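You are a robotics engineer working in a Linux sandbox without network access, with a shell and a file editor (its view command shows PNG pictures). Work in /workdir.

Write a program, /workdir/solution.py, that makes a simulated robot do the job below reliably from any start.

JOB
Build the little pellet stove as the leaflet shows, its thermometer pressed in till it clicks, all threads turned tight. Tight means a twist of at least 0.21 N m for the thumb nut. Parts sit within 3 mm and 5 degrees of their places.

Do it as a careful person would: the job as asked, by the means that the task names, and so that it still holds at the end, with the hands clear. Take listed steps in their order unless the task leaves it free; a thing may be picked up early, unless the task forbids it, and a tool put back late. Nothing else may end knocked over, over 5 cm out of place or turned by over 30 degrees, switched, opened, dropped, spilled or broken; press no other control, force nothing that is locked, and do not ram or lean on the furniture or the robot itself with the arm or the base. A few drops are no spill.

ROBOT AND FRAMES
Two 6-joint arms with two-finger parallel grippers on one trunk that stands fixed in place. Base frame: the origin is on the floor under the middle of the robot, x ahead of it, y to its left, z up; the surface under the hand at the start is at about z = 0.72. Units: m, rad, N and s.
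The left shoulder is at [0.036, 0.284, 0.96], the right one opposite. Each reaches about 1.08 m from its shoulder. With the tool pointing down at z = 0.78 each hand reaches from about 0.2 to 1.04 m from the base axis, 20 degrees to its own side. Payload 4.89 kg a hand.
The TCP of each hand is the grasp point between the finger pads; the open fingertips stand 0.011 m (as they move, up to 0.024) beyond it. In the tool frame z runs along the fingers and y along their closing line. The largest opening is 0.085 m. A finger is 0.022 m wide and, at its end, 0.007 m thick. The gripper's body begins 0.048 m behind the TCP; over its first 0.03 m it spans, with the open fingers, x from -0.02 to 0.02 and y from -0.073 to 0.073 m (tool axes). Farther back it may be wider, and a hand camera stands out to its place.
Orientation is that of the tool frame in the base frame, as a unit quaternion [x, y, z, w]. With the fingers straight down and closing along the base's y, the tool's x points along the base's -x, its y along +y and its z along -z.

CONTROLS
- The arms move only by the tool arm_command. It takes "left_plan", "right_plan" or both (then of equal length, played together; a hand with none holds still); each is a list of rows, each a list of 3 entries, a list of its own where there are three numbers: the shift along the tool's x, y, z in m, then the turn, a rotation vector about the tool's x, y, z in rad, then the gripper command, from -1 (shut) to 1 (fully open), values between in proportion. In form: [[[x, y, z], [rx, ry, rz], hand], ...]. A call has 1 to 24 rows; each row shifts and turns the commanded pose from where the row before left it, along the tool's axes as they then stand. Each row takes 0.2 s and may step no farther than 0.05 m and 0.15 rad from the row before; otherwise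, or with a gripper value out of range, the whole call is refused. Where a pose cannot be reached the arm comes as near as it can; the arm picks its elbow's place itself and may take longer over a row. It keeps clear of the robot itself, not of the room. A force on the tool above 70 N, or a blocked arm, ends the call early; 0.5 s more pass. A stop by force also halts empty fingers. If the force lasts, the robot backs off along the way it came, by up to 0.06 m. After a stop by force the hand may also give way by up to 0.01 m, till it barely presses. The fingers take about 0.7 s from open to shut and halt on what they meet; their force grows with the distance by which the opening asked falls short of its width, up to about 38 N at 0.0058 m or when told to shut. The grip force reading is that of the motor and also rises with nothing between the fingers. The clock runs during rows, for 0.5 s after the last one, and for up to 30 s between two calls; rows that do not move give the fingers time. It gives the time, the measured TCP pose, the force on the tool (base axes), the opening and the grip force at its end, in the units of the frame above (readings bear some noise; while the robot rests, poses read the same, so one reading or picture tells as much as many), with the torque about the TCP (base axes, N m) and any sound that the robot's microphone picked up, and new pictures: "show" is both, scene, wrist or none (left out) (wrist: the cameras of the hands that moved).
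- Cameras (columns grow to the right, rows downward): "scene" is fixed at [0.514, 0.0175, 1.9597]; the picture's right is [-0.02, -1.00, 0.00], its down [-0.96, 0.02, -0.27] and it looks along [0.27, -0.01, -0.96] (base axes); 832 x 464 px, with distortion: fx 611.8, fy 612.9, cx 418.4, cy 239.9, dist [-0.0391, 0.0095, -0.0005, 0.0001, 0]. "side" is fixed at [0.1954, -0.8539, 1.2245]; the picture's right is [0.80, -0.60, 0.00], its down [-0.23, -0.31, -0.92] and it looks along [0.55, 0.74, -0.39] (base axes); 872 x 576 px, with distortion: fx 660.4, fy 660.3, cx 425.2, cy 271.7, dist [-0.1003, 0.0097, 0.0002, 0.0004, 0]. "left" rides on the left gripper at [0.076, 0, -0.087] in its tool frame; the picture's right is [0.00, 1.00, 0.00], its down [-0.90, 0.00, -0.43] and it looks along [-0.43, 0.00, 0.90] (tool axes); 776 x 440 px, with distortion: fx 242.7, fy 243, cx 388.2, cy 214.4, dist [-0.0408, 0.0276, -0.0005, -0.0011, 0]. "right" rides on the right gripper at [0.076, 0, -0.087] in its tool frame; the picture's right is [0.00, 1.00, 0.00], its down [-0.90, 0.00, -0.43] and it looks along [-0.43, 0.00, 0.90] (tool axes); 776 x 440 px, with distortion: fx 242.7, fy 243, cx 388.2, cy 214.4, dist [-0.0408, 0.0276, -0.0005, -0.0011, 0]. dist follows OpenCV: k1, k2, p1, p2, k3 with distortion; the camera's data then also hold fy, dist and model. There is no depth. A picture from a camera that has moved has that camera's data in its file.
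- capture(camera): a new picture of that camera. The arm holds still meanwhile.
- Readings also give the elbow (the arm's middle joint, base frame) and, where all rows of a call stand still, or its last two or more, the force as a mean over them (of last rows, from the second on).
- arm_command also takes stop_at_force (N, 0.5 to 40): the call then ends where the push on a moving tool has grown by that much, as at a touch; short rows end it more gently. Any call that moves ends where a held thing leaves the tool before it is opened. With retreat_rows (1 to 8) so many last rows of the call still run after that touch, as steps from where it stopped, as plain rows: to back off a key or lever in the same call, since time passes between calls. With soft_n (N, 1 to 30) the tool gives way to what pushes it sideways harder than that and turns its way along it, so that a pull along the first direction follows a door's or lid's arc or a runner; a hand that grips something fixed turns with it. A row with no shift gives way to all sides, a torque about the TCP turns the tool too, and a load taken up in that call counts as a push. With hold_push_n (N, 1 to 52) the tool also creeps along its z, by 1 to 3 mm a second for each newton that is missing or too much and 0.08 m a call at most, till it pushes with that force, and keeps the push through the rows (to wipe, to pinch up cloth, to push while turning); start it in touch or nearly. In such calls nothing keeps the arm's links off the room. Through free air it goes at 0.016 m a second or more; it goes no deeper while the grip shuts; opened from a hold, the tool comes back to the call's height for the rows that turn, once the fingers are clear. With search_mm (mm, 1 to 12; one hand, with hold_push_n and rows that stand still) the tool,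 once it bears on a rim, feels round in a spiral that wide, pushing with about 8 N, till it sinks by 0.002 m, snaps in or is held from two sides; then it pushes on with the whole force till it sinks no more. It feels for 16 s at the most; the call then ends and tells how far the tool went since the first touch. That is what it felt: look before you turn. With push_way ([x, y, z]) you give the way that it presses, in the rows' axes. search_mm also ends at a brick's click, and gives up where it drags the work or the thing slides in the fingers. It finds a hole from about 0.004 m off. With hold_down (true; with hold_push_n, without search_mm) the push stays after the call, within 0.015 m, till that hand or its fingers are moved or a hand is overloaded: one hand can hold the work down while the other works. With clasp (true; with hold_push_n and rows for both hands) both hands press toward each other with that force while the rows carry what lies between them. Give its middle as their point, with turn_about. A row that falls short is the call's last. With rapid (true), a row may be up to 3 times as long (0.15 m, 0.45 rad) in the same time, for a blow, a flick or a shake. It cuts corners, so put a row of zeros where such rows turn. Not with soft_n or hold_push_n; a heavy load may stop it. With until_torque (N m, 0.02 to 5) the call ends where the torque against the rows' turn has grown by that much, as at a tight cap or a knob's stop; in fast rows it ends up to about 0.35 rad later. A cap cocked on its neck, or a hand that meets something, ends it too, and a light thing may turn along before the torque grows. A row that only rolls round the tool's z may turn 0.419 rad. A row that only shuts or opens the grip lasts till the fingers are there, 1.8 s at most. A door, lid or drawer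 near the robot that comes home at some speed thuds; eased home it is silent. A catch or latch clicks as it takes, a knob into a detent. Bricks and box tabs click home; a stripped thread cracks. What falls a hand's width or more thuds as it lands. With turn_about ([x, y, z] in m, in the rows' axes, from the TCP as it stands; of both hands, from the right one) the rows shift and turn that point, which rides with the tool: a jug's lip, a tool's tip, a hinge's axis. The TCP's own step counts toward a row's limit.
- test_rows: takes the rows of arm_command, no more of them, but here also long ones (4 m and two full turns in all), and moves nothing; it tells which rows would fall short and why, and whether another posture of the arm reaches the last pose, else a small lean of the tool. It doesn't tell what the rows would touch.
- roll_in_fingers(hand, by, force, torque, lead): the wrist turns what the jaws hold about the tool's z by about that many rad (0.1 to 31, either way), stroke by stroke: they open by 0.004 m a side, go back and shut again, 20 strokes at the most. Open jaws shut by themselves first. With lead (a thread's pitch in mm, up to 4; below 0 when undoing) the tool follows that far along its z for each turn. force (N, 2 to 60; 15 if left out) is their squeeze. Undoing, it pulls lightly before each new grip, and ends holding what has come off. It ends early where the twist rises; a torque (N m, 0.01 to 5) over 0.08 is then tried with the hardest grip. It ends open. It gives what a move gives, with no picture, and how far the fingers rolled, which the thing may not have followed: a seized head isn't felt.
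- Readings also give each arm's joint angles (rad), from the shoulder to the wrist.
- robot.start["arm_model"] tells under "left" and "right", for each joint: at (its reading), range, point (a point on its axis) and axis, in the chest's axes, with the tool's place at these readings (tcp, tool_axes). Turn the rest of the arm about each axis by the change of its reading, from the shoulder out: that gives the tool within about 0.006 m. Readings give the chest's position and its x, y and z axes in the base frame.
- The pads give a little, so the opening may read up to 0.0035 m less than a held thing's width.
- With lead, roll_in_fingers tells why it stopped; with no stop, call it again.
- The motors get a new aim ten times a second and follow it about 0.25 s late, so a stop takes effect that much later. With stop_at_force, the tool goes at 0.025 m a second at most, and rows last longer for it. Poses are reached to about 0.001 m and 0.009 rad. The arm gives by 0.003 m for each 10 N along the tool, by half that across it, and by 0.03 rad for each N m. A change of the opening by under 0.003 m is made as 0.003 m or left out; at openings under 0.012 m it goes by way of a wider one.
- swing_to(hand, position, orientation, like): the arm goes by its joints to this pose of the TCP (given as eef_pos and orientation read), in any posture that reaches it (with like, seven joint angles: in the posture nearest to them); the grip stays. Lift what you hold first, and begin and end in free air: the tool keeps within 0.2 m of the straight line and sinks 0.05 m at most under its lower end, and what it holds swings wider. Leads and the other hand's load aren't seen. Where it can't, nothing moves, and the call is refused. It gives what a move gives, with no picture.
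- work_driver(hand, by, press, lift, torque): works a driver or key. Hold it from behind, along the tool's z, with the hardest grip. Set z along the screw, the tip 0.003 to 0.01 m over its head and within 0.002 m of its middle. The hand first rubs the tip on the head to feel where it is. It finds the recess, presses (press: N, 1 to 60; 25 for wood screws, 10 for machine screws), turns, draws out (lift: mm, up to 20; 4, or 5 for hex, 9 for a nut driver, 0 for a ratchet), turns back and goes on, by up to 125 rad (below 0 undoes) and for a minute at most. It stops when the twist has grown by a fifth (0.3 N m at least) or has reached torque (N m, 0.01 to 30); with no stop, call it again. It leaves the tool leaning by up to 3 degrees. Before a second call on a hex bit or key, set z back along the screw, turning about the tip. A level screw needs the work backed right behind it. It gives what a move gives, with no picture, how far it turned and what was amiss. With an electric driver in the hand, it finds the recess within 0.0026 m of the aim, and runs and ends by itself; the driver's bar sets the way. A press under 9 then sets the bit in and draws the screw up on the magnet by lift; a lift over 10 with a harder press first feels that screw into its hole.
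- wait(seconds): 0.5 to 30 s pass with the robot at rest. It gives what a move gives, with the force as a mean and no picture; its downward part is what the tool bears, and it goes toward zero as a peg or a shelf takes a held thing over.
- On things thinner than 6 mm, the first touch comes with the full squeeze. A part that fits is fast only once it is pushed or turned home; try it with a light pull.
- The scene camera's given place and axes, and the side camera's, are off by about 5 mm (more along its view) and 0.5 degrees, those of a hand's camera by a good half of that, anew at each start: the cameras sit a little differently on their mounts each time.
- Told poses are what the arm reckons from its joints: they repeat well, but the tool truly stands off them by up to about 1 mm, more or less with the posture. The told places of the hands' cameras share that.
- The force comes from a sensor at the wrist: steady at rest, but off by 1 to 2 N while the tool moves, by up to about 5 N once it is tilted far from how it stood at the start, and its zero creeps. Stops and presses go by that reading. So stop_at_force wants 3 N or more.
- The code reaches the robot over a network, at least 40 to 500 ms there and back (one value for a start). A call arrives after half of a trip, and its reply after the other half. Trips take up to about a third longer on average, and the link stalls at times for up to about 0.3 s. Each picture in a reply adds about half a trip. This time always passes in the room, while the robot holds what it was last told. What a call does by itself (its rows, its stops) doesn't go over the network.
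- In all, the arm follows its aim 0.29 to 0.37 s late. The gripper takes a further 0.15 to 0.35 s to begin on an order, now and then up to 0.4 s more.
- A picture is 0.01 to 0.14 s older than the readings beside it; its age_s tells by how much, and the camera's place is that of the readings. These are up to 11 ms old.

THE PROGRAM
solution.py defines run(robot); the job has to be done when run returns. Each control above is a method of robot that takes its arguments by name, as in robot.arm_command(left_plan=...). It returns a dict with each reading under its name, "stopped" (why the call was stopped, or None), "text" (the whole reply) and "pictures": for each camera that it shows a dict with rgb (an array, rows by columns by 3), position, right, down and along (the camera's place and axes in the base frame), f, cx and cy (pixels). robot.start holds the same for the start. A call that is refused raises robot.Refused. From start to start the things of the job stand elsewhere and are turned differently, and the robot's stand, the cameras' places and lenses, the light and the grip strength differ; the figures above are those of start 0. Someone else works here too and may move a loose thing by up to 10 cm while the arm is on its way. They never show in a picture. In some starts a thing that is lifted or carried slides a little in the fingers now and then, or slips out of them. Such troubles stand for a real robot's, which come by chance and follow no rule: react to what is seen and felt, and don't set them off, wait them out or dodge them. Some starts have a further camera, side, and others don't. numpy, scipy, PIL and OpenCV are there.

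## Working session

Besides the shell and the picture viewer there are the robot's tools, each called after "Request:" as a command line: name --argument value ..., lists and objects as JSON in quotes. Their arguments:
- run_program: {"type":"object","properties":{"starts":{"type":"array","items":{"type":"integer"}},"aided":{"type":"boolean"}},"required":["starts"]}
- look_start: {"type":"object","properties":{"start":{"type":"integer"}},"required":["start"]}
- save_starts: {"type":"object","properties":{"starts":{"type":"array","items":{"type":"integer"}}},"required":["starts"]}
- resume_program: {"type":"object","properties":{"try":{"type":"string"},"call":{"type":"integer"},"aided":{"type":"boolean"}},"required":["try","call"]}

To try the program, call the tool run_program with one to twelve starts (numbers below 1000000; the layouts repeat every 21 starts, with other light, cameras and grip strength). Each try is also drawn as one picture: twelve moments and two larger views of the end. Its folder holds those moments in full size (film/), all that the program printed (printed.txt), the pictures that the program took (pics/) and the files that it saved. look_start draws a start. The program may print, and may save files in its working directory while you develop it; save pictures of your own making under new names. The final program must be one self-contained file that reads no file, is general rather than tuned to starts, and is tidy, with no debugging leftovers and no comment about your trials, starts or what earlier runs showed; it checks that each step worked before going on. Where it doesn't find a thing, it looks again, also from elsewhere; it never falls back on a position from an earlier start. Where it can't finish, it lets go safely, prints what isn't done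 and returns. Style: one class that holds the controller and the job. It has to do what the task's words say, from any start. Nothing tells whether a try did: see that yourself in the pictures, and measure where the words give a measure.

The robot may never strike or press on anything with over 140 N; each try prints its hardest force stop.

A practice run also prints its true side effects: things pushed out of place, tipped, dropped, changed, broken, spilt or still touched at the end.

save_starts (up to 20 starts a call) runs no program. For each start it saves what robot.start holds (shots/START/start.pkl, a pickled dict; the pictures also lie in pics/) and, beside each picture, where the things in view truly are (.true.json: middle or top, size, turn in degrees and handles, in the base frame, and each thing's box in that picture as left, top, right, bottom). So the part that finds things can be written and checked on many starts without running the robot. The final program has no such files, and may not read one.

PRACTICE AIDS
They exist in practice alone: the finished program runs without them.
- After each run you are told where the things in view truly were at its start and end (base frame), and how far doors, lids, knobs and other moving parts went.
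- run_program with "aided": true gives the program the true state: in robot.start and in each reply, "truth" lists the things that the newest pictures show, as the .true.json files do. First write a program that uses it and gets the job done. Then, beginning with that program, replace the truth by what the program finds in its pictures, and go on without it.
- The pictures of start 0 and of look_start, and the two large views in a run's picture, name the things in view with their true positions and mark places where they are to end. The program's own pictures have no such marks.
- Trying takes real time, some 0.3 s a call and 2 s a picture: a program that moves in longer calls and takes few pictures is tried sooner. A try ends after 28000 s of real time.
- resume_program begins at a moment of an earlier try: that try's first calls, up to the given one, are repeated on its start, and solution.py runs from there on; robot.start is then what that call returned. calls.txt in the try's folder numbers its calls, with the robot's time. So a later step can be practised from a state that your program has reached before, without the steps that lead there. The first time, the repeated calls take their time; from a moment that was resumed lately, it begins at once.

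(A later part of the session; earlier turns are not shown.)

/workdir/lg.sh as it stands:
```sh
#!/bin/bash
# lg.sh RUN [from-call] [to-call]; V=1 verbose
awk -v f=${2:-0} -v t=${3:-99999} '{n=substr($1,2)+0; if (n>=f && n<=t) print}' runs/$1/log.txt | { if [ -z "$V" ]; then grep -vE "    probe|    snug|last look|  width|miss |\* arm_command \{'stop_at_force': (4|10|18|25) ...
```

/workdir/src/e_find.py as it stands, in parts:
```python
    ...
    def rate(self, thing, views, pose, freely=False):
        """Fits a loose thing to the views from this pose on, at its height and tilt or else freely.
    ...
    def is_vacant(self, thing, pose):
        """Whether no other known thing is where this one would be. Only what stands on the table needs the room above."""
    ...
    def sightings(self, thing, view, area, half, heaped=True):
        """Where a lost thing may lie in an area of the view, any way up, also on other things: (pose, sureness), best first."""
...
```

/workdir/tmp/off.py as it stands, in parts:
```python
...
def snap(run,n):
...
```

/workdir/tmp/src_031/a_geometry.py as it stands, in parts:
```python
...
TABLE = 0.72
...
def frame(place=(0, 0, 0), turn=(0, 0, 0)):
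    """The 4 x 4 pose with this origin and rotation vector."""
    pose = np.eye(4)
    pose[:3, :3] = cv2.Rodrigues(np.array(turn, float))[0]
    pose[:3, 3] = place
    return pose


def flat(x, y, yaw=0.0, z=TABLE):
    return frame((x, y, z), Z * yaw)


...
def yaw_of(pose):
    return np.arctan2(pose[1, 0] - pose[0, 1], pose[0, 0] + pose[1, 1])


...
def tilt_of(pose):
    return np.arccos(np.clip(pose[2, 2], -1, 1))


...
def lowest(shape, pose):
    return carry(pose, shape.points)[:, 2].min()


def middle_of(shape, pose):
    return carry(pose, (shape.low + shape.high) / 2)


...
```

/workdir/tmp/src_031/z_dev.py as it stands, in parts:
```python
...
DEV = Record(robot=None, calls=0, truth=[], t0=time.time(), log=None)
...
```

```bash
cd /workdir; V=1 W=230 ./lg.sh 044_start262 140 200; cat src/f_job.py
```

```text
[140]   lowered F [ 0.4 -4.2 -2.7] M [0.08 0.02 0.07] [0.203 1.318 9.703]
[141]   hold 0.95* (-0.3 -0.2 0.0 | 0.00 0.02 0.03) 0.95 (-0.3 -0.2 0.1 | 0.00 0.04 0.03) 0.95 (-0.3 -0.2 0.1 | 0.00 0.17 0.04) F [ 0.3 -4.3 -3. ]
[141]   before release [0.471 1.09  9.671] 0.1
[146]   parent base 0.67 (-0.1 0.0 0.0 | -0.02)
[146]   seat brick 0.6 0.74 [ 0.294 -0.074 -0.361] 2.9 err [ 0.1 -1.9 -0.4] yaw -90.0
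[146] == checkpoint step 2 brick t 333.3 real 491
[146] take brick right lean 0 skew 0 width 0.05 open 0.08
[148]   find brick 0.83 of [0.83] (812.1 -312.1 720.0 | 3.13) err [ 0.1 -1.1  0. ] yaw -87.0
[151]   last look 0.96 (0.4 -0.1 -1.0 | -0.02)
[152]   width 0.0501 (-0.4 -0.2 0.2 | -0.34 -0.24 -0.08)
[154]    * arm_command {} stopped in row 14 (right hand): the held thing left the tool
[154] SETBACK the brick slipped out of the fingers
[154] == checkpoint setback t 355.3 real 512
[155] search brick
[157]   glance 0.51/0/[812.  37. 786.] 0.44/90/[ 832. -105.  745.] 0.40/90/[803. -46. 789.] 0.40/90/[797. -47. 800.]
[165]   inspect 0.52/9/28 0.38/8/25 0.38/3/28 0.28/0/54 0.28/0/54 0.27/0/54 0.25/90/54 0.25/90/54 0.25/90/0 0.21/25/54
[165]   inspected brick 0.28 (808.2 35.9 775.0 | 0.36) err [-16.8  -9.1  25. ] tilt 0 yaw -90.0
[168]   glance 0.40/25/[828.  88. 796.] 0.39/0/[828.  47. 786.] 0.38/0/[812.  89. 786.] 0.38/90/[ 824. -102.  745.]
[174]   inspect 0.77/1/27 0.77/1/27 0.74/2/27 0.38/42/34 0.33/0/54 0.33/0/54 0.31/0/54 0.24/0/54 0.19/25/54 0.18/90/43
[174]   inspected brick 0.38 (814.3 87.2 772.1 | 0.56 -64.53 -167.90) tilt 42 err [-9.8 -0.4 19.2] yaw 90.0
[174] SETBACK the brick is out of reach
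[174] == checkpoint setback t 421.2 real 624
[175] SETBACK the brick is out of reach
[175] == checkpoint setback t 439.8 real 646
[176] SETBACK the brick is out of reach
[176] == checkpoint setback t 451.6 real 666
[177] SETBACK the brick is out of reach
[177] == checkpoint setback t 463.6 real 686
[178] SETBACK the brick is out of reach
[178] == checkpoint setback t 475.7 real 707
[179] SETBACK the brick is out of reach
[179] == checkpoint setback t 487.8 real 732
[180] SETBACK the brick is out of reach
[180] == checkpoint setback t 500.2 real 753
    # ------------------------------------------------------------ planning

    def opening_for(self, hand, thing, pose, grasp, margins=(0.03, 0.018, 0.01), room=0.002):
        """The widest of these openings with which the hand comes clear to a grasp of the thing at this pose, and shuts."""
        tool, room = pose @ grasp.pose, min(room, grasp.room)
        way = [tool, tool @ frame(Z * -0.02), tool @ frame(Z * -0.04), backed_off(hand, tool), shifted(tool, Z * LIFT)]
        gap = partial(self.clearance, hand, without=[thing])
        for opening in np.minimum(WIDEST, grasp.width + np.array((0.015,) if grasp.skew else margins)):
            if gap(way, opening) > room and all(gap([tool], width) > room / 2 for width in np.arange(grasp.width, opening, 0.008)):
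                return opening
        return None

    def pickings(self, thing, pose, goals, most_lean=STEEPEST):
        """The ways (hand, grasp, goals) to take a thing at this pose and tip it as the goals lie, the easiest first."""
        options, goals = grasps(thing.name, bool(has_fallen(pose))), np.array(goals)
        tools = pose @ np.array([grasp.pose for grasp in options])
        slopes = -np.array([grasp.held[:3, 2] for grasp in options]) @ goals[:, 2, :3].T
        leans = np.arccos(np.clip([-tools[:, 2, 2], slopes.max(1)], -1, 1))
        crowding = np.zeros(len(options))
        for (shape, place), side in product(self.scenery(thing), (1, -1)):
            if apart(place, pose) < 0.1 + size(shape.high):
                fingers = tools @ np.array([(0, side * (grasp.width / 2 + 0.015), 0.018, 1) for grasp in options])[..., None]
                crowding += 15 * (0.025 - distance(shape, carry(inverse(place), fingers[:, :3, 0]))).clip(0, 0.02)
        ways = [(options[k].cost + 3 * leans[:, k].max() + crowding[k] + arm.strain + 0.3 * bearing(hand, pose[:3, 3])[1], hand, k)
                for hand, k in product(SIDES, np.flatnonzero(leans.max(0) < most_lean + 0.09)) if (arm := posture(hand, tools[k]))]
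        for _, hand, k in sorted(ways):
            arm = arm_balls(hand, tools[k])
            if np.min(distance(thing.shape, carry(inverse(pose), arm[:, :3])) - arm[:, 3]) > 0.003:
                yield hand, options[k], goals[slopes[k] > slopes[k].max() - 0.005]

    def plan(self, thing, goals, pose=None, most_lean=STEEPEST, above=0.04, look_ahead=False):
        """A hand, a grasp and one of the goals, such that the thing can be taken and put there; None if there is none."""
        pose, most_strain = thing.pose if pose is None else pose, 0.4 if most_lean else 0.55
        for hand, grasp, fitting in self.pickings(thing, pose, goals, most_lean):
            arms = [(posture(hand, shifted(goal @ grasp.held, Z * above)), goal) for goal in fitting]
            ends = [goal for arm, goal in sorted((a for a in arms if a[0] and a[0].strain < most_strain), key=lambda a: a[0].strain)]
            opening = ends and self.opening_for(hand, thing, pose, grasp)
            holding = Record(pose=grasp.held, width=grasp.width, room=grasp.room, skew=0)
            for goal in ends if opening else ():
                if ((look_ahead or self.opening_for(hand, thing, goal, holding, (RELEASE,), 0.0005))
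                        and any(True for _ in windings(hand, pose @ grasp.held, goal @ grasp.held))):
                    return Record(hand=hand, grasp=grasp, opening=opening, goal=goal)
        return None

    def takers(self, thing, pose, rest):
        """The hands that can take the thing at this pose in such a way that it may be set down as rest says."""
        hands = set()
        for hand, grasp, _ in islice(self.pickings(thing, pose, self.alike(thing.name, rest)), 400):
            if hand not in hands and self.opening_for(hand, thing, pose, grasp):
                hands.add(hand)
                yield hand

    @staticmethod
    def alike(name, pose):
        """The poses in which the part looks just as in this one."""
        sides = LIKE_SIDES.get(name, 1)
        return [pose @ frame(turn=Z * 2 * np.pi * k / sides) for k in range(sides)]

    # ------------------------------------------------------------ handling

    def take(self, thing, make_plan):
        """Grips a thing as make_plan says, following it if it has been moved. Gives the plan; None if there is none."""
        self.errand, balked = None, 0
        for _ in range(8):
            if not thing.known:
                self.search(thing)
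            plan, expected = make_plan(), thing.pose
            if not plan:
                return None
            LOG('take', thing.name, plan.hand, 'lean', round(np.degrees(lean_of(thing.pose @ plan.grasp.pose))), 'skew', round(np.degrees(plan.grasp.skew)), 'width', plan.grasp.width, 'open', round(plan.opening, 3)) #D
            self.use(plan.hand)
            self.opening[self.hand] = plan.opening
            before = backed_off(self.hand, thing.pose @ plan.grasp.pose)
            tricky = thing.name in ('guard', 'nut') or has_fallen(thing.pose) or lean_of(before) > 0.5
            views = self.look_across(before) if tricky else []
            self.travel(before)
            views.append(self.look())
            if not self.find_near(thing, views[-1]):
                thing.known = False
                continue
            if len(views) > 1:
                shifts = (0, 0.012, -0.012, 0.024, -0.024) if thing.name == 'guard' else (0,)  # its slots look like its ends
                pose, sureness = surest(self.rate(thing, views, thing.pose @ frame(Y * shift)) for shift in shifts)
                LOG('  both', round(sureness, 2), POSE(pose), TRUE(thing.name, pose)) #D
                thing.pose = pose if sureness > 0.45 else thing.pose
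            if (apart(thing.pose, expected) < 0.012 and angle_between(thing.pose, expected) < 0.12
                    and self.opening_for(self.hand, thing, thing.pose, plan.grasp, [plan.opening - plan.grasp.width], 0.001)):
                if self.close_on(thing, plan.grasp, balked < 2):
                    return plan
                balked += 1
                thing.known = balked % 3 > 0
        raise RuntimeError(f'the {thing.name} could not be gripped')

    def is_between_fingers(self, thing):
        pose, share = fit([self.look()], thing.shape, thing.pose, (0.01, 0.01, 0.001, 0, 0, 0.03), self.scenery(thing),
                          (10, 5, 2.5, 1.5))
        LOG('  last look', round(share, 2), POSE(inverse(thing.pose) @ pose)) #D
        return share > 0.33 and apart(pose, thing.pose) < 0.004

    def close_on(self, thing, grasp, look_first):
        """Goes in to the grasp and closes the fingers. If the thing isn't there, backs out again.

        A plate that lies flat is caught by its edges only with the fingertips on the ground, and a hard grip squeezes it out.
        """
        opening, tool = self.opening[self.hand], thing.pose @ grasp.pose
        self.move(tool @ frame(Z * -0.04))
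        if not self.move(tool, 0.005, stop_at_force=8) and (not look_first or self.is_between_fingers(thing)):
            if edgewise := thing.name == 'guard' and grasp.width > 0.02:
                self.set_fingers(grasp.width + 0.008)
                self.move(tool @ frame(Z * 0.008), CREEPING, stop_at_force=6)
            self.set_fingers(grasp.width - (0.002 if edgewise else 0.007) if grasp.width > 0.02 else 0.0)
            slide = carry(inverse(self.tool), tool[:3, 3]) * (1, 0, 1)
            if grasp.skew:
                LOG('  jammed', self.width, self.force) #D
                self.move(shifted(self.tool, Z * 0.1 * grasp.skew), 0.004)
            LOG('  width', self.width, POSE(inverse(tool) @ self.tool)) #D
            if abs(self.width - grasp.width) < 0.0028 and not self.is_empty():
                self.load, self.in_hand, self.held_width = thing, frame(slide) @ inverse(grasp.held), self.width
                thing.taken_at = thing.pose
                return True
            self.set_fingers(opening)
        LOG('  backing out', self.reply['stopped']) #D
        self.move(backed_off(self.hand, tool))
        return False

    def lift(self, height=LIFT):
        in_slot = self.load.name in PLATE_PLACES and tilt_of(self.load.pose) < 0.2
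        self.move(shifted(self.tool, (self.load.pose[:3, 2] if in_slot else Z) * height), 0.006)

    def check_hold(self, view, enough=0.3):
        """Finds how the load truly sits between the fingers: about as it did before, unless it has clearly slid or swung."""
        load, pivot = self.load, self.tool @ frame(Z * (fingertip(self.width) - 0.008))
        down = -Z @ pivot[:3, :3]
        pivot = pivot @ frame(turn=Y * np.arctan2(down[0], down[2]))
        freedoms = (0.0006, 0.0006, 0.004, ()), (0.0006, 0.008, 0.006, (20, 9, 5)), (0.004, 0.004, 0.06, (14, 9, 5))
        fits = [fit([view], load.shape, load.pose, (aside, 0.001, slide, 0.002, swing, 0.005), self.scenery(load),
                    (*reaches, 3, 2, 1.5), pivot=pivot)
                for aside, slide, swing, reaches in freedoms[:1 if load.name == 'guard' else None]]
        doubts = (0, 0.1, 0.25) if size(load.shape.high - load.shape.low) < 0.15 else (0, 0.06, 0.1)
        pose, share = fits[np.argmax([share - doubt for (_, share), doubt in zip(fits, doubts)])]
        LOG('  hold', *(f'{s:.2f}{"*" * (p is pose)} ' + POSE(inverse(pivot) @ p @ inverse(load.pose) @ pivot) for p, s in fits), 'F', self.force) #D
        if share > enough:
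            turned = read_needle(view, pose) if load.name == 'thermometer' else pose
            load.pose = turned if angle_between(turned, pose) < 0.3 else pose
            self.in_hand = inverse(self.tool) @ load.pose

    def back_off(self):
        self.move(backed_off(self.hand, self.tool))

    def bring_fingertips(self, poses, opening=0.0):
        """Brings an empty hand to the first of these poses that one reaches with ease, and gives that pose."""
        for pose in poses:
            for hand in self.hands_for(pose[:3, 3]):
                if (arm := posture(hand, pose)) and arm.strain < 0.12 and self.clearance(hand, [pose], opening) > 0.004:
                    self.use(hand)
                    self.set_fingers(opening)
                    self.travel(pose)
                    return pose
        raise RuntimeError('no hand gets its fingertips there')

    def put_down(self, goal):
        """Sets the load down. Unless it then stands upright, it has to be found anew."""
        thing = self.load
        self.travel(shifted(goal, Z * 0.03) @ inverse(self.in_hand))
        self.check_hold(self.look())
        self.move(shifted(goal, Z * 0.004) @ inverse(self.in_hand), 0.005, stop_at_force=6)
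        self.move(shifted(goal, Z * -0.004) @ inverse(self.in_hand), CREEPING, stop_at_force=4)
        self.release(self.held_width + 0.012)
        thing.pose = thing.taken_at = goal
        self.back_off()
        thing.known = not has_fallen(goal) and self.find_near(thing, self.look())

    def free_spots(self, thing, rest, hands, keep_clear=()):
        """Poses for a thing that lies as rest says on the bare table, off the other things and the lanes in keep_clear.

        Near and roomy ones come first. A part that has fallen is also brought well within reach of these hands.
        """
        def radius(spot):
            return min(bearing(hand, spot)[1] for hand in hands)

        def remoteness(option):
            spot, margin = option
            return size(spot - thing.pose[:3, 3]) + 3 * fallen * max(0, radius(spot) - 0.62) + 0.015 / margin

        fallen = has_fallen(thing.pose)
        pitch, border, margins = (0.04, 0.07, (0.06, 0.035, 0.018)) if fallen else (0.02, 0.04, (0.035, 0.018))
        spots = carry(self.table, [(x, y, 0) for x in np.arange(-0.36, 0.2, pitch) for y in np.arange(-0.56, 0.57, pitch)])
        turns = np.radians([0, 30, -30, 60, -60, 90, -90, 120, -120, 150, -150, 180]) + yaw_of(thing.pose)
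        outlines = [(turn, footprint(thing.shape, [flat(0, 0, turn) @ rest], 0))
                    for turn in turns[:1 if thing.name in ROUND and not has_fallen(rest) else None]]
        taken = {margin: [footprint(shape, [pose], margin) for shape, pose in self.scenery(thing)]
                 + [footprint(shape, poses, margin + 0.01) for shape, poses in keep_clear] for margin in margins}
        options = product([spot for spot in spots if radius(spot) < 1.0], margins)
        for (spot, margin), (turn, outline) in product(sorted(options, key=remoteness), outlines):
            own = outline + spot[:2].astype(np.float32)
            corners = carry(inverse(self.table), np.insert(own[:, 0], 2, TABLE, 1))[:, :2]
            if np.all(abs(corners) < np.subtract(TABLE_HALF, border)) and not any(overlap(own, other) for other in taken[margin]):
                yield flat(*spot[:2], turn) @ rest

    def transfer(self, thing, make_plan):
        plan = self.take(thing, make_plan)
        if not plan:
            raise RuntimeError(f'the {thing.name} is out of reach')
        LOG('park', thing.name, POSE(plan.goal), 'tilt', round(np.degrees(tilt_of(plan.goal))), 'lean', round(np.degrees(lean_of(plan.goal @ plan.grasp.held)))) #D
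        self.lift()
        self.put_down(plan.goal)

    def park(self, thing, is_handy, keep_clear=()):
        """Moves a part to a free spot from which it can be fitted, or at least a stage toward that."""
        def can_reach_stage(pose, rest):
            spots = [flat(*middle_of(thing.shape, pose)[:2], turn) @ rest for turn in np.arange(8) * np.pi / 4]
            goals = [goal for spot in spots[:8 if has_fallen(rest) else 1] for goal in self.alike(thing.name, spot)]
            return any(self.takers(thing, pose, rest)) and self.plan(thing, goals, pose)

        def leads_on(better, pose):
            tips_over = better and all(abs(tilt_of(pose) - tilt_of(fall)) > 0.01 for fall in FALLS[thing.name])
            return tips_over or is_handy(pose) or any(can_reach_stage(pose, rest) for rest in better)

        def way_left(pose):
            """Grows with the distance from the nearer arm, and as the hood turns its back on that arm."""
            heading, radius = min((bearing(hand, pose[:3, 3]) for hand in SIDES), key=lambda way: way[1])
            return radius + 0.1 * (thing.name == 'hood') * angle_between(pose, frame(turn=Z * heading))

        def goals():
            stages = STAGES[thing.name] if has_fallen(thing.pose) else STAGES[thing.name][:1]
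            for stage, rest in enumerate(stages):
                if hands := list(self.takers(thing, thing.pose, rest)):
                    spots = list(islice(self.free_spots(thing, rest, hands, keep_clear), 200 if has_fallen(rest) else 1500))
                    yield from islice(filter(partial(leads_on, stages[:stage]), spots), 20 if has_fallen(thing.pose) else 300)
                    if not has_fallen(thing.pose):
                        yield from sorted((pose for pose in spots if way_left(pose) < way_left(thing.pose) - 0.04), key=way_left)

        self.make_room(thing)
        self.transfer(thing, lambda: next(filter(None, (self.plan(thing, self.alike(thing.name, pose)) for pose in goals())), None))

    def make_room(self, thing):
        """If the hands can't get at a part, moves the neighbour that is in their way."""
        def plan_with(pose):
            before, other.pose = other.pose, pose
            plan, other.pose = self.plan(thing, [thing.pose], look_ahead=True), before
            return plan

        if self.plan(thing, [thing.pose], look_ahead=True):
            return
        others = [t for t in self.things if t.name in STAGES and t is not thing and t.known and on_table(t.shape, t.pose)]
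        for other in sorted(others, key=lambda other: apart(other.pose, thing.pose))[:3]:
            if (plan := plan_with(frame(-Z))) and self.plan(other, [other.pose], look_ahead=True):
                way = [thing.pose @ plan.grasp.pose @ frame(Z * -back) for back in (0, 2 * BACK)]
                self.make_handy(other, lambda pose: plan_with(pose) and self.is_handy(other, pose), [(gripper(WIDEST), way)])
                return

    def make_handy(self, thing, is_handy, keep_clear=()):
        """Brings a part where it can be taken for its step. Thermometer and guard don't stand on the bare table."""
        if thing.name == 'thermometer':
            self.stow(thing)
        elif thing.name != 'guard':
            self.park(thing, is_handy, keep_clear)
        elif has_fallen(thing.pose):
            self.transfer(thing, lambda: self.plan(thing, [self.base.pose @ GUARD_PROP]))
        else:
            self.draw_rack(thing, is_handy)

    def draw_rack(self, guard, is_handy):
        """Grips the guard askew, as the arm is too short to grip it squarely, and draws its rack a little nearer by it."""
        rack = self.named('rack')[0]

        def make_plan():
            way = unit((shoulder(self.hands_for(guard.pose[:3, 3])[0]) - guard.pose[:3, 3]) * (1, 1, 0))
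            moves = product(np.arange(0.015, 0.041, 0.005), np.radians([0, 10, -10, 20, -20]))
            for length, turn in sorted(moves, key=lambda move: move[0] + 0.05 * abs(move[1])):
                motion = frame(rack.pose[:3, 3] + way * length, Z * turn) @ frame(-rack.pose[:3, 3])
                plan = is_handy(motion @ guard.pose)
                for skew in np.radians([3, -3, 6, -6, 9, -9, 12, -12, 15, -15]) if plan else ():
                    askew = plan.grasp.pose @ frame(turn=X * skew)
                    grasp = Record(**{**vars(plan.grasp), 'pose': askew, 'held': askew})
                    opening = self.opening_for(plan.hand, guard, guard.pose, grasp, (0.018,))
                    if opening:
                        LOG('  draw rack', length, turn, skew) #D
                        return Record(hand=plan.hand, grasp=grasp, opening=opening, motion=motion,
                                      end=motion @ guard.pose @ plan.grasp.pose)
            return None

        plan = self.take(guard, make_plan)
        if not plan:
            raise RuntimeError('the guard is out of reach')
        before = self.load.pose
        self.move(plan.end, 0.002)
        self.release(plan.opening)
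        guard.pose = before
        for thing in self.things:
            if thing is rack or (thing.name in PLATE_PLACES and not on_table(thing.shape, thing.pose)):
                thing.pose = plan.motion @ thing.pose
        self.back_off()

    # ------------------------------------------------------------ the base

    def is_handy(self, thing, pose):
        """The plan by which a part at this pose can easily be brought to a seat of its kind in its turn; else None."""
        plans = (self.plan(thing, self.alike(step.name, self.places[k >= HOOD_STEP] @ step.place), pose,
                           min(step.most_lean, HANDY_LEAN), look_ahead=True)
                 for k, step in enumerate(STEPS) if step.name == thing.name and k >= len(self.done))
        return next(filter(None, plans), None)

    def awkwardness(self, step, base_pose):
        """A cost that grows with how far a hand has to lean to reach the seat, and if that hand can't fetch the part."""
        top = base_pose @ step.place @ frame(Z * (step.above + SHAPES[step.name].high[2]))
        costs, off_centre = [1.0], -0.05 * Y * (step.name == 'guard')
        for hand, lean in product(SIDES, np.radians([0, 7.5, 15, 22.5, 30])):
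            axis = X if step.name == 'guard' else np.append(direction(bearing(hand, top[:3, 3])[0] - yaw_of(top) - np.pi / 2), 0)
            arms = (posture(hand, top @ frame(off_centre * side, axis * lean * side) @ DOWN) for side in (1, -1))
            fetches = all(bearing(hand, thing.pose[:3, 3])[1] < 1.08 for thing in self.named(step.name))
            cost = 0.2 * lean ** 2 + (0 if fetches else 1 if step.name == 'guard' else 0.06)
            if cost < min(costs) and lean <= step.most_lean:
                costs += [cost + 4 * (step.name == 'nut') * max(0, 0.5 - arm.elbow) ** 2 for arm in arms if arm and arm.elbow > 0.3]
        return min(costs)

    def blockers(self, lane):
        """The things that are too near to a base that slides through these poses, and what it costs to move them."""
        back, found, cost = inverse(np.array(lane)), [], 0.0
        for thing in self.things:
            fixed = thing.name in ('stand', 'rack', 'hood') or not on_table(thing.shape, thing.pose)
            margin = 0.008 if fixed else 0.012 if thing.name in ('brick', 'grate') else 0.025
            if thing is not self.base and min(apart(pose, thing.pose) for pose in lane) < 0.22 + size(thing.shape.high):
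                points = carry(thing.pose, thing.shape.points[::3])
                local = (points @ back[:, :3, :3].transpose(0, 2, 1) + back[:, None, :3, 3]).reshape(-1, 3)
                hemmed_in = thing.name == 'brick' and np.any(np.all(abs((back @ thing.pose)[:, :2, 3]) < (0.212, 0.135), 1))
                if hemmed_in or distance(BASE_SHADOW, local).min() < margin:
                    found.append(thing)
                    cost += 9 if fixed else 0.2 if thing.name == 'thermometer' else 0.06
        return found, cost

    def work_place(self):
        """The best places for the base: the first one, to which it is drawn, and the last one, near to where it stood.

        The guard topples in its slot when the base slides, so the base is in its last place before the hood goes on.
        """
        def strain(pose, steps):
            return sum(self.awkwardness(step, pose) for step in steps)

        ends = [self.home @ frame(np.append((0.002 - STRAY) * direction(angle), 0), Z * turn)
                for angle, turn in product(np.radians(np.arange(-30, 31, 10)), np.radians(np.arange(-18, 19, 3)))]
        end = min(ends, key=lambda end: strain(end, STEPS[HOOD_STEP:]) + self.blockers([end])[1] + 0.1 * angle_between(end, self.home))
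        drags = product((0, -0.06, 0.06), np.radians(np.arange(-30, 31, 15)), np.arange(0.011, 0.2, 0.01))
        best = Record(cost=np.inf)
        for offset, angle, length in sorted([(0, 0, 0), *drags], key=lambda drag: drag[2]):
            first = dragged(self.base.pose, offset, angle, length)
            last = first if apart(first, self.home) < STRAY else end
            lane = line(self.base.pose, first) + line(first, last)
            blockers, cost = self.blockers(lane) if length else ([], 0.0)
            way = carry(inverse(first), last[:3, 3])
            cost += 0.3 * length + 0.1 * angle_between(first, self.home) + 9 * (angle_between(first, self.home) > SWING)
            cost += 0 if last is first else 0.15 + 9 * (way[0] < 0.03 or abs(pushing_offset(first, last)) > 0.05)
            for k, step in list(enumerate(STEPS))[GUARD_STEP:]:
                cost += self.awkwardness(step, first if k < HOOD_STEP else last) if cost < best.cost else 0
            if cost < best.cost:
                best = Record(cost=cost, first=first, last=last, lane=lane, offset=offset, blockers=blockers)
        LOG('work place', round(best.cost, 2), POSE(inverse(self.home) @ best.first), POSE(inverse(self.home) @ best.last), best.offset, [t.name for t in best.blockers]) #D
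        return best

    def draw_near(self):
        """Draws the base toward the robot if the hands would else have to lean too far."""
        def make_plan():
            plan = self.plan(self.base, [place.first @ aside], self.base.pose @ aside, 0.3, look_ahead=True)
            if plan:
                plan.grasp = Record(**{**vars(plan.grasp), 'pose': aside @ plan.grasp.pose, 'held': aside @ plan.grasp.held})
            return plan

        place = self.work_place()
        self.places, aside = (place.first, place.last), frame(Y * place.offset)
        if apart(place.first, self.base.pose) < 0.005:
            return
        for thing in place.blockers:
            self.make_handy(thing, partial(self.is_handy, thing), [(self.base.shape, place.lane)])
        plan = self.take(self.base, make_plan)
        if not plan:
            raise RuntimeError('the base is out of reach')
        self.move(place.first @ inverse(self.in_hand), 0.004)
        LOG('  dragged', self.force, self.moment, self.reply['stopped']) #D
        self.release(plan.opening)
        self.base.pose = ground_of(self.base.pose)
        self.back_off()
        self.find_base()
        LOG('  now', POSE(inverse(self.home) @ self.base.pose), POSE(inverse(place.first) @ self.base.pose)) #D
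        if apart(self.base.pose, place.lane[0]) > 0.06:
            self.calibrate()

    def push_back(self):
        """Pushes the base back near to where it stood, with the shut fingers on the front edge of its plate."""
        for _ in range(7):
            if self.home is None or apart(self.base.pose, self.home) < STRAY + 0.003:
                return
            start = self.base.pose
            goal = self.places[1] if apart(start, self.places[1]) > 0.015 else shifted(start, 0.012 * start[:3, 0])
            offset = np.clip(pushing_offset(start, goal), -0.07, 0.07)
            stop = between(start, goal, 1 / np.ceil(apart(start, goal) / 0.045))
            stroke = start[:3, :3] @ (((inverse(start) @ stop - np.eye(4))[:3] @ (-0.147, offset, 0, 1)) * (1, 1.3, 0) + 0.008 * X)
            tips = [frame((-0.147, offset, 0.0235), Y * -lean) @ DOWN @ frame((0.011, 0, -fingertip(0.0))) for lean in (0.6, 0.4, 0.25)]
            ahead = start[:3, 0]
            touch = shifted(self.bring_fingertips(shifted(start @ pose, 0.015 * Z - 0.012 * ahead) for pose in tips), 0.012 * ahead - 0.015 * Z)
            self.move(shifted(touch, -0.012 * ahead), 0.005, stop_at_force=8)
            self.move(touch, 0.004)
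            self.move(shifted(touch, stroke), 0.004)
            LOG('  pushed', offset, self.force, self.reply['stopped']) #D
            self.base.pose = stop
            self.move(shifted(self.tool, -0.016 * ahead), 0.005)
            self.back_off()
            self.find_base()
            LOG('back', POSE(inverse(self.home) @ self.base.pose), POSE(inverse(stop) @ self.base.pose)) #D
        raise RuntimeError('the base does not go back to its place')
```

```bash
cd /workdir; grep -h "inspected" runs/04[0-4]*/log.txt runs/03[5-9]*/log.txt 2>/dev/null | grep -v "inspected base" | sed -e 's/(.*)//' | cut -c1-120 | awk '{$1="";print}' | sort -k2,2 -k3,3n | uniq | head -70; grep -n "def work" -A75 src/g_seat.py | tail -110
```

```text
 inspected brick 0.28 tilt 0 err [-16.8 -9.1 25. ] tilt 0 yaw -90.0
 inspected brick 0.38 tilt 42 err [-9.8 -0.4 19.2] tilt 0 yaw 90.0
 inspected brick 0.65 tilt 0 err [-5.1 -1.8 0. ] tilt 0 yaw 53.0
 inspected brick 0.79 tilt 0 err [-0.7 1.8 0. ] tilt 0 yaw -95.0
 inspected brick 0.81 tilt 0 err [ 0.9 -0.1 0. ] tilt 0 yaw -93.0
 inspected brick 0.81 tilt 0 err [0.2 1.2 0. ] tilt 0 yaw -91.0
 inspected cowl 0.74 tilt 0 err [0.9 1.2 0. ] tilt 0 yaw -83.0
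 inspected grate 0.43 tilt 0 err [ 1.5 -1.2 -0.3] tilt 0 yaw 57.0
 inspected grate 0.59 tilt 0 err [-1.1 0. -0.3] tilt 0 yaw -80.0
 inspected grate 0.61 tilt 0 err [ 0.4 -0.1 -0.3] tilt 0 yaw 33.0
 inspected guard 0.58 tilt 84 err [ 1.3 0.7 -0.3] tilt 84 yaw -135.0
 inspected guard 0.58 tilt 90 err [1.9 0.5 0.5] tilt 90 yaw -22.0
 inspected guard 0.6 tilt 90 err [1.7 0.3 0.5] tilt 90 yaw -23.0
 inspected guard 0.63 tilt 90 err [2.5 0.2 0.5] tilt 90 yaw -23.0
 inspected guard 0.64 tilt 90 err [1.4 0.8 0.5] tilt 90 yaw -38.0
 inspected guard 0.65 tilt 90 err [2.2 0.3 0.5] tilt 90 yaw -39.0
 inspected guard 0.66 tilt 90 err [1.3 0.6 0.5] tilt 90 yaw -38.0
 inspected guard 0.69 tilt 90 err [0.9 0.8 0.5] tilt 90 yaw -40.0
 inspected guard 0.72 tilt 96 err [ 1.4 0.9 -0.8] tilt 96 yaw 16.0
 inspected guard 0.74 tilt 81 err [ 1.2 0.6 -0.7] tilt 81 yaw -7.0
 inspected hood 0.66 tilt 0 err [-2.4 0.4 -0.3] tilt 0 yaw 153.0
 inspected hood 0.74 tilt 0 err [ 1.1 0.6 -0.3] tilt 0 yaw -112.0
 inspected lid 0.62 tilt 0 err [-1.6 1.4 -1. ] tilt 0 yaw 110.0
 inspected lid 0.69 tilt 0 err [-2.3 -3.3 -1. ] tilt 0 yaw -158.0
 inspected lid 0.73 tilt 0 err [ 3.7 -4.3 -1. ] tilt 0 yaw 111.0
 inspected nut 0.74 tilt 0 err [ 0.5 -0.7 0.5] tilt 0 yaw 126.0
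397:    def work(self):
398-        try:
399-            self.persist(self.survey)
400-            SAVE(self, 'survey') #D
401-            self.persist(self.draw_near)
402-            SAVE(self, 'near') #D
403-            for step in STEPS[len(self.done):]:
404-                if step is STEPS[HOOD_STEP]:
405-                    self.persist(self.push_back)
406-                    self.persist(self.right_guard)
407-                    SAVE(self, 'righted') #D
408-                self.persist(self.install, step)
409-                SAVE(self, f'step {len(self.done) - 1} {step.name}') #D
410-            LOG('tilts', [(t['name'], t['tilt']) for t in DEV.truth if t['tilt']]) #D
411-            print('The stove is built.')
412-        except (RuntimeError, self.robot.Refused) as failure:
413-            print(f'Stopped because {failure}. Not done: {", ".join(step.name for step in STEPS[len(self.done):])}.')
414-        for action in (self.recover, self.push_back, self.rest):
415-            try:
416-                action()
417-            except (RuntimeError, self.robot.Refused) as failure:
418-                print(f'While getting clear: {failure}.')
419-
420-
421-def run(robot):
422-    StoveBuilder(robot).work()
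```

View /workdir/runs/044_start262/snaps/0157.png

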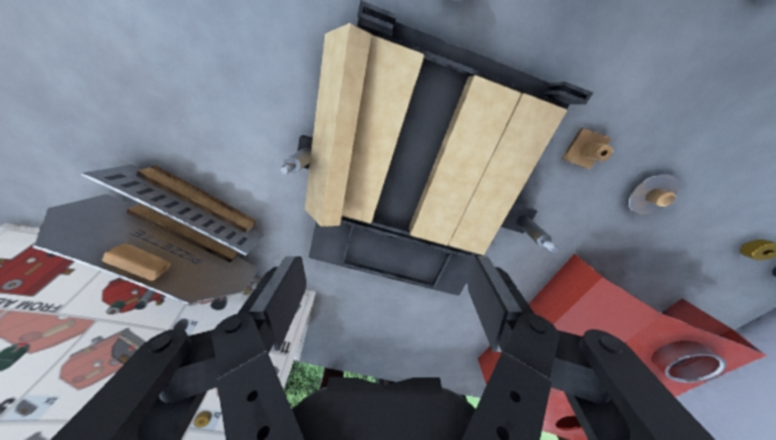

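```bash
cd /workdir; sed -n 335,397p src/g_seat.py; grep -n "^FALLS\|^STAGES\|^LIKE_SIDES\|^ROUND" -A4 src/*.py | cut -c1-200 | head -40; cat > tmp/t52.py <<'EOF'
exec(open('/workdir/tmp/off.py').read())
for n in (157,168):
    b,v=snap('044_start262',n); b.home=b.table
    th=[t for t in b.things if t.name=='brick' and not t.known][0]
    t0=time.time()
    seen=b.sightings(th,v,flat(.82,-.05),(.15,.15))
    print(n,time.time()-t0)
    for p,s in seen[:8]:
        t0=time.time()
        q,r=b.rate(th,[v],p,True)
        q2,r2=b.rate(th,[v],q,True)
        print('%.2f/%d'%(s,np.degrees(tilt_of(p))),(middle_of(th.shape,p)*1e3).round(),'->','%.2f/%d'%(r,np.degrees(tilt_of(q))),(middle_of(th.shape,q)*1e3).round(),b.is_vacant(th,q),'->','%.2f/%d'%(r2,np.degrees(tilt_of(q2))),(middle_of(th.shape,q2)*1e3).round(),b.is_vacant(th,q2),round(time.time()-t0,1))
print([t for t in DEV.truth if 'brick' in t['name']])
EOF
./py tmp/t52.py
```

```text
        self.back_off()

    def right_guard(self):
        """The guard's slot lets it lean too far. It stands firm and upright when its foot is at the slot's front wall.

        So a guard that leans is tipped back, which brings its foot forward, and then its top edge is drawn after.
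        """
        aim = -0.0004
        for tries in range(6):
            self.tap_bricks()
            sway = self.sway_of_guard()
            if abs(sway + 0.0003) < (0.001 if tries < 2 else 0.0016):
                return
            aim -= 0.0008 * np.sign(sway) * (tries > 0)
            if sway < 0.0038:
                self.nudge_guard(-1, 0.0035)
            self.nudge_guard(1, aim)
        raise RuntimeError('the guard keeps leaning')

    def install(self, step):
        thing = self.bring(step)
        if step.name == 'nut':
            self.screw_down(step, thing)
        elif step.name in PUSH_FITS:
            self.press_home(step, thing)
        self.check_seat(thing, step)

    # ------------------------------------------------------------ the whole job

    def recover(self, step=None):
        """Gets the hand clear after a setback and sets down its load, unless that can't stand and its step is to be tried again."""
        thing = self.load
        if not thing:
            self.set_fingers(max(self.width, self.opening[self.hand]))
        elif thing is self.base:
            self.release(self.held_width + 0.02)
            self.back_off()
        else:
            self.lift()
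            if not (step and self.errand and step.on == self.errand.on and thing.name in ('thermometer', *PLATE_PLACES)):
                spots = (spot for rest in STAGES[thing.name] for spot in islice(self.free_spots(thing, rest, [self.hand]), 300))
                poses = (pose for spot in spots for pose in self.alike(thing.name, spot)
                         if tilt_of(pose @ inverse(self.in_hand) @ DOWN) < STEEPEST
                         and self.clearance(self.hand, [pose @ inverse(self.in_hand)], self.width + 0.012, without=[thing]) > 0.001)
                goal = next(poses, None)
                if goal is None:
                    raise RuntimeError(f'there is no room to set the {thing.name} down')
                self.put_down(goal)

    def persist(self, action, *arguments):
        """Tries an action again and again, and gets clear after each setback."""
        for attempt in range(1, ATTEMPTS + 1):
            try:
                if attempt > 1:
                    self.recover(*arguments)
                return action(*arguments)
            except (RuntimeError, self.robot.Refused) as setback:
                LOG('SETBACK', setback); SAVE(self, 'setback') #D
                if attempt == ATTEMPTS:
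                    raise
                print(f'{setback}; trying again')

    def work(self):
src/b_models.py:64:ROUND = 'nut', 'thermometer', 'hopper', 'lid', 'chimney', 'cowl'
src/b_models.py:65:LIKE_SIDES = {'brick': 2, 'guard': 2, 'grate': 2, 'rack': 2, 'stand': 4, **dict.fromkeys(ROUND, 24)}
src/b_models.py-66-NEEDLE = np.radians(135)
src/b_models.py-67-PLATE_PLACES = {'guard': frame((-0.0315, 0, 0.006), Y * -0.055), 'front': frame((0.0305, 0, 0.0055), Y * -0.065)}
src/b_models.py-68-
src/b_models.py-69-
--
src/b_models.py:78:FALLS = {'brick': rests('brick', 0, 25, 90, axis=X), 'guard': rests('guard', -90, -60, -30),
src/b_models.py-79-         'grate': rests('grate', 0, 90, 180) + rests('grate', 90, axis=X), 'nut': rests('nut', 0, 90, 180),
src/b_models.py-80-         'thermometer': rests('thermometer', 0, 60, 90, 180), 'front': rests('front', 90, -78.2, 55, -55, 25, -25),
src/b_models.py-81-         'hopper': rests('hopper', 0, 90, 180), 'lid': rests('lid', 0, 140, 180), 'chimney': rests('chimney', 0, 90),
src/b_models.py-82-         'cowl': rests('cowl', 0, 77.5, 90, 158)}
--
src/b_models.py:84:STAGES = {'brick': rests('brick', 0, 55, 90, axis=X), 'guard': rests('guard', -60), 'hood': rests('hood', 0),
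src/b_models.py-85-          'grate': rests('grate', 0, 90) + rests('grate', 90, 180, axis=X), 'nut': rests('nut', 0, 90, 180),
src/b_models.py-86-          'thermometer': rests('thermometer', 60, 90, 180), 'front': rests('front', 90, -78.2, -60),
src/b_models.py-87-          'hopper': rests('hopper', 0, 90, 180), 'lid': rests('lid', 0, 45, 70, 140), 'chimney': rests('chimney', 0, 90),
src/b_models.py-88-          'cowl': rests('cowl', 0, 25, 77.5, 158)}
157 4.335855007171631
0.51/0 [812.  37. 786.] -> 0.52/1 [812.  37. 786.] True -> 0.51/2 [812.  37. 786.] True 0.2
0.42/90 [ 825. -105.  745.] -> 0.51/85 [ 834. -104.  742.] True -> 0.46/85 [ 834. -104.  741.] True 0.2
0.41/90 [802. -46. 789.] -> 0.41/90 [802. -46. 789.] True -> 0.43/89 [803. -46. 788.] True 0.1
0.40/90 [ 848. -104.  745.] -> 0.47/86 [ 849. -103.  742.] True -> 0.46/86 [ 849. -104.  740.] True 0.2
0.40/90 [803. -46. 789.] -> 0.41/89 [802. -46. 789.] True -> 0.41/89 [802. -46. 790.] True 0.1
0.39/90 [797. -47. 800.] -> 0.39/89 [797. -47. 801.] True -> 0.40/89 [797. -47. 801.] True 0.1
0.35/90 [834. -46. 800.] -> 0.31/89 [835. -46. 802.] True -> 0.35/88 [835. -46. 808.] True 0.1
0.32/90 [829. -96. 778.] -> 0.28/84 [835. -94. 775.] True -> 0.41/74 [826. -92. 773.] True 0.1
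168 4.484137773513794
0.40/25 [827.  41. 785.] -> 0.21/26 [823.  41. 784.] True -> 0.35/27 [823.  40. 785.] True 0.2
0.38/0 [813.  47. 786.] -> 0.38/0 [813.  47. 786.] True -> 0.38/0 [813.  47. 786.] True 0.1
0.38/0 [812.  89. 786.] -> 0.31/2 [826.  90. 783.] True -> 0.56/14 [819.  92. 774.] False 0.1
0.34/90 [825. -44. 789.] -> 0.40/85 [824. -34. 780.] True -> 0.51/80 [819. -37. 778.] True 0.2
0.29/0 [761.  27. 775.] -> 0.32/1 [761.  26. 779.] True -> 0.32/1 [761.  26. 779.] True 0.1
0.26/25 [829.  49. 796.] -> 0.20/22 [829.  44. 796.] True -> 0.34/21 [829.  44. 796.] True 0.2
0.26/25 [815.  90. 785.] -> 0.42/19 [815.  89. 785.] True -> 0.48/19 [826.  90. 784.] True 0.2
0.26/90 [805. -41. 789.] -> 0.29/86 [805. -32. 787.] True -> 0.36/86 [805. -32. 787.] True 0.2
[{'name': 'fire brick', 'centre': [0.824, 0.095, 0.761], 'size': [0.05, 0.18, 0.022], 'yaw': 90.0, 'tilt': 0, 'foot_top_z': [0.75, 0.772]}, {'name': 'fire brick', 'centre': [0.825, 0.045, 0.761], 'size': [0.05, 0.18, 0.022], 'yaw': -90.0, 'tilt': 0, 'foot_top_z': [0.75, 0.772]}, {'name': 'fire brick', 'centre': [0.828, -0.094, 0.774], 'size': [0.05, 0.18, 0.022], 'yaw': -75.0, 'tilt': 54, 'foot_top_z': [0.736, 0.812]}, {'name': 'fire brick', 'centre': [0.825, -0.055, 0.761], 'size': [0.05, 0.18, 0.022], 'yaw': -90.0, 'tilt': 0, 'foot_top_z': [0.75, 0.772]}]
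```

```bash
cd /workdir; cat > tmp/t53.py <<'EOF'
exec(open('/workdir/tmp/off.py').read())
def jostle(self, thing, views, rated):
    random, rated = np.random.default_rng(0), list(rated)
    for count in (8, 5, 3):
        for pose, _ in sorted(rated, key=lambda r: -r[1])[:count]:
            middle = middle_of(thing.shape, pose)
            for shift, turn in random.normal(size=(6, 2, 3)) * [[(0.006, 0.006, 0.012), (0.3, 0.08, 0.08) if thing.name == 'brick' else (0.15,) * 3]]:
                start = frame(middle + shift, pose[:3, :3] @ turn) @ frame(-middle) @ pose
                askew, sureness = self.rate(thing, views, self.rate(thing, views, start, freely=True)[0], freely=True)
                if lowest(thing.shape, askew) > TABLE - 0.003 and self.is_vacant(thing, askew):
                    rated.append((askew, sureness))
    return sorted(rated, key=lambda r: -r[1])
for n in (157,168):
    b,v=snap('044_start262',n); b.home=b.table
    th=[t for t in b.things if t.name=='brick' and not t.known][0]
    seen=b.sightings(th,v,flat(.82,-.05),(.15,.15))
    t0=time.time()
    r=jostle(b,th,[v],seen)
    print(n,time.time()-t0)
    for p,s in r[:12]:
        print('%.2f/%d'%(s,np.degrees(tilt_of(p))),(middle_of(th.shape,p)*1e3).round(),round(np.degrees(yaw_of(p))))
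EOF
./py tmp/t53.py; grep -n "def bring" -A48 src/g_seat.py | head -90
```

```text
157 13.455859899520874
0.69/125 [828. -96. 772.] 171
0.69/124 [828. -96. 772.] 171
0.69/124 [828. -96. 772.] 171
0.69/124 [828. -96. 772.] 172
0.69/124 [828. -96. 772.] 172
0.69/124 [828. -96. 772.] 172
0.69/124 [828. -96. 772.] 171
0.69/124 [828. -96. 772.] 171
0.69/124 [828. -96. 772.] 172
0.69/124 [828. -96. 772.] 172
0.68/124 [828. -96. 772.] 171
0.68/124 [828. -96. 772.] 171
168 10.158379793167114
0.58/15 [826.  91. 775.] 1
0.58/15 [826.  91. 776.] 1
0.55/16 [826.  91. 776.] 1
0.52/16 [826.  91. 777.] 1
0.52/18 [826.  90. 781.] 1
0.51/57 [826.  45. 780.] -177
0.51/58 [826.  45. 781.] -177
0.51/60 [827.  45. 791.] -177
0.51/18 [826.  90. 781.] 1
0.51/17 [826.  91. 779.] 1
0.50/59 [827.  45. 785.] -177
0.50/59 [827.  45. 785.] -177
285:    def bring(self, step):
286-        """Puts a part where the step says, and gives it. A nut stays in the fingers."""
287-        thing = self.load or self.fetch(step)
288-        if self.load:
289-            self.approach(self.errand)
290-            self.insert(self.errand)
291-        if self.load and step.name != 'nut':
292-            self.release(self.held_width + RELEASE)
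293-            thing.pose = shifted(thing.pose, Z * -self.errand.drop)
294-            self.back_off()
295-        return thing
296-
297-    def stow(self, thermometer):
298-        """Puts the thermometer into its stand, since it would topple on the bare table."""
299-        if size(self.misfit(STOW_THERMOMETER, thermometer.pose)[0]) < 0.005:
300-            raise RuntimeError('the thermometer is out of reach in its stand')
301-        self.persist(self.bring, STOW_THERMOMETER)
302-        thermometer.known = self.find_near(thermometer, self.look())
303-
304-    def sway_of_guard(self):
305-        """Looks from the front how far the guard's top edge stands behind the middle of its slot."""
306-        step, shape = STEPS[GUARD_STEP], SHAPES['guard']
307-        self.measure(step, [view := self.find_base(reaches=(0.22, 0.27, 0.33))])
308-        others = [(SHAPES['base'], self.base.pose)] + [(SHAPES[s.name], self.seat_of(s)) for s in self.done if s is not step]
309-        pose, share = fit([view], shape, self.seat_of(step), (0.0005, 0.001, 0.0003, 0, 0.06, 0.003), others, (9, 5, 2.5, 1.5))
310-        LOG('  sway', round(share, 2), carry(inverse(self.seat_of(step)) @ pose, Z * shape.high[2]) * 1e3, TRUE('guard', pose)) #D
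311-        if share < 0.4:
312-            raise RuntimeError('the guard does not show in its slot')
313-        return carry(inverse(self.seat_of(step)) @ pose, Z * shape.high[2])[0]
314-
315-    def nudge_guard(self, side, aim):
316-        """Pushes the guard's top edge from behind (1) or from the front (-1) till it stands at aim from the slot's middle."""
317-        seat = self.seat_of(STEPS[GUARD_STEP])
318-        touch = frame((0.011 * -side, 0, 0.004 * (1 + side) - fingertip(0.0)))
319-        tips = [seat @ frame((aim + 0.0004 * side, 0, 0.049 + 0.003 * side), Y * -lean) @ DOWN @ touch for lean in FINGER_LEANS]
320-        aside = 0.011 * side * seat[:3, 0]
321-        start = self.bring_fingertips(shifted(pose, aside + 0.025 * Z) for pose in tips)
322-        if not self.move(shifted(start, -0.025 * Z), 0.005, stop_at_force=4):
323-            self.move(shifted(start, -0.025 * Z - aside), 0.0007, stop_at_force=4)
324-        self.move(shifted(self.tool, 0.5 * aside), CREEPING)
325-        self.move(start, 0.005)
326-        self.back_off()
327-
328-    def tap_bricks(self):
329-        """Sets the fingertips lightly on the bricks, which upsets a guard that is only just in balance."""
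330-        start = self.bring_fingertips(self.base.pose @ frame((-0.02, 0, 0.072), Y * -lean) @ DOWN @ frame((0.011, 0, -fingertip(0.0)))
331-                                      for lean in FINGER_LEANS)
332-        self.move(shifted(start, -0.026 * Z), 0.002, stop_at_force=4)
333-        self.stand(24)
```

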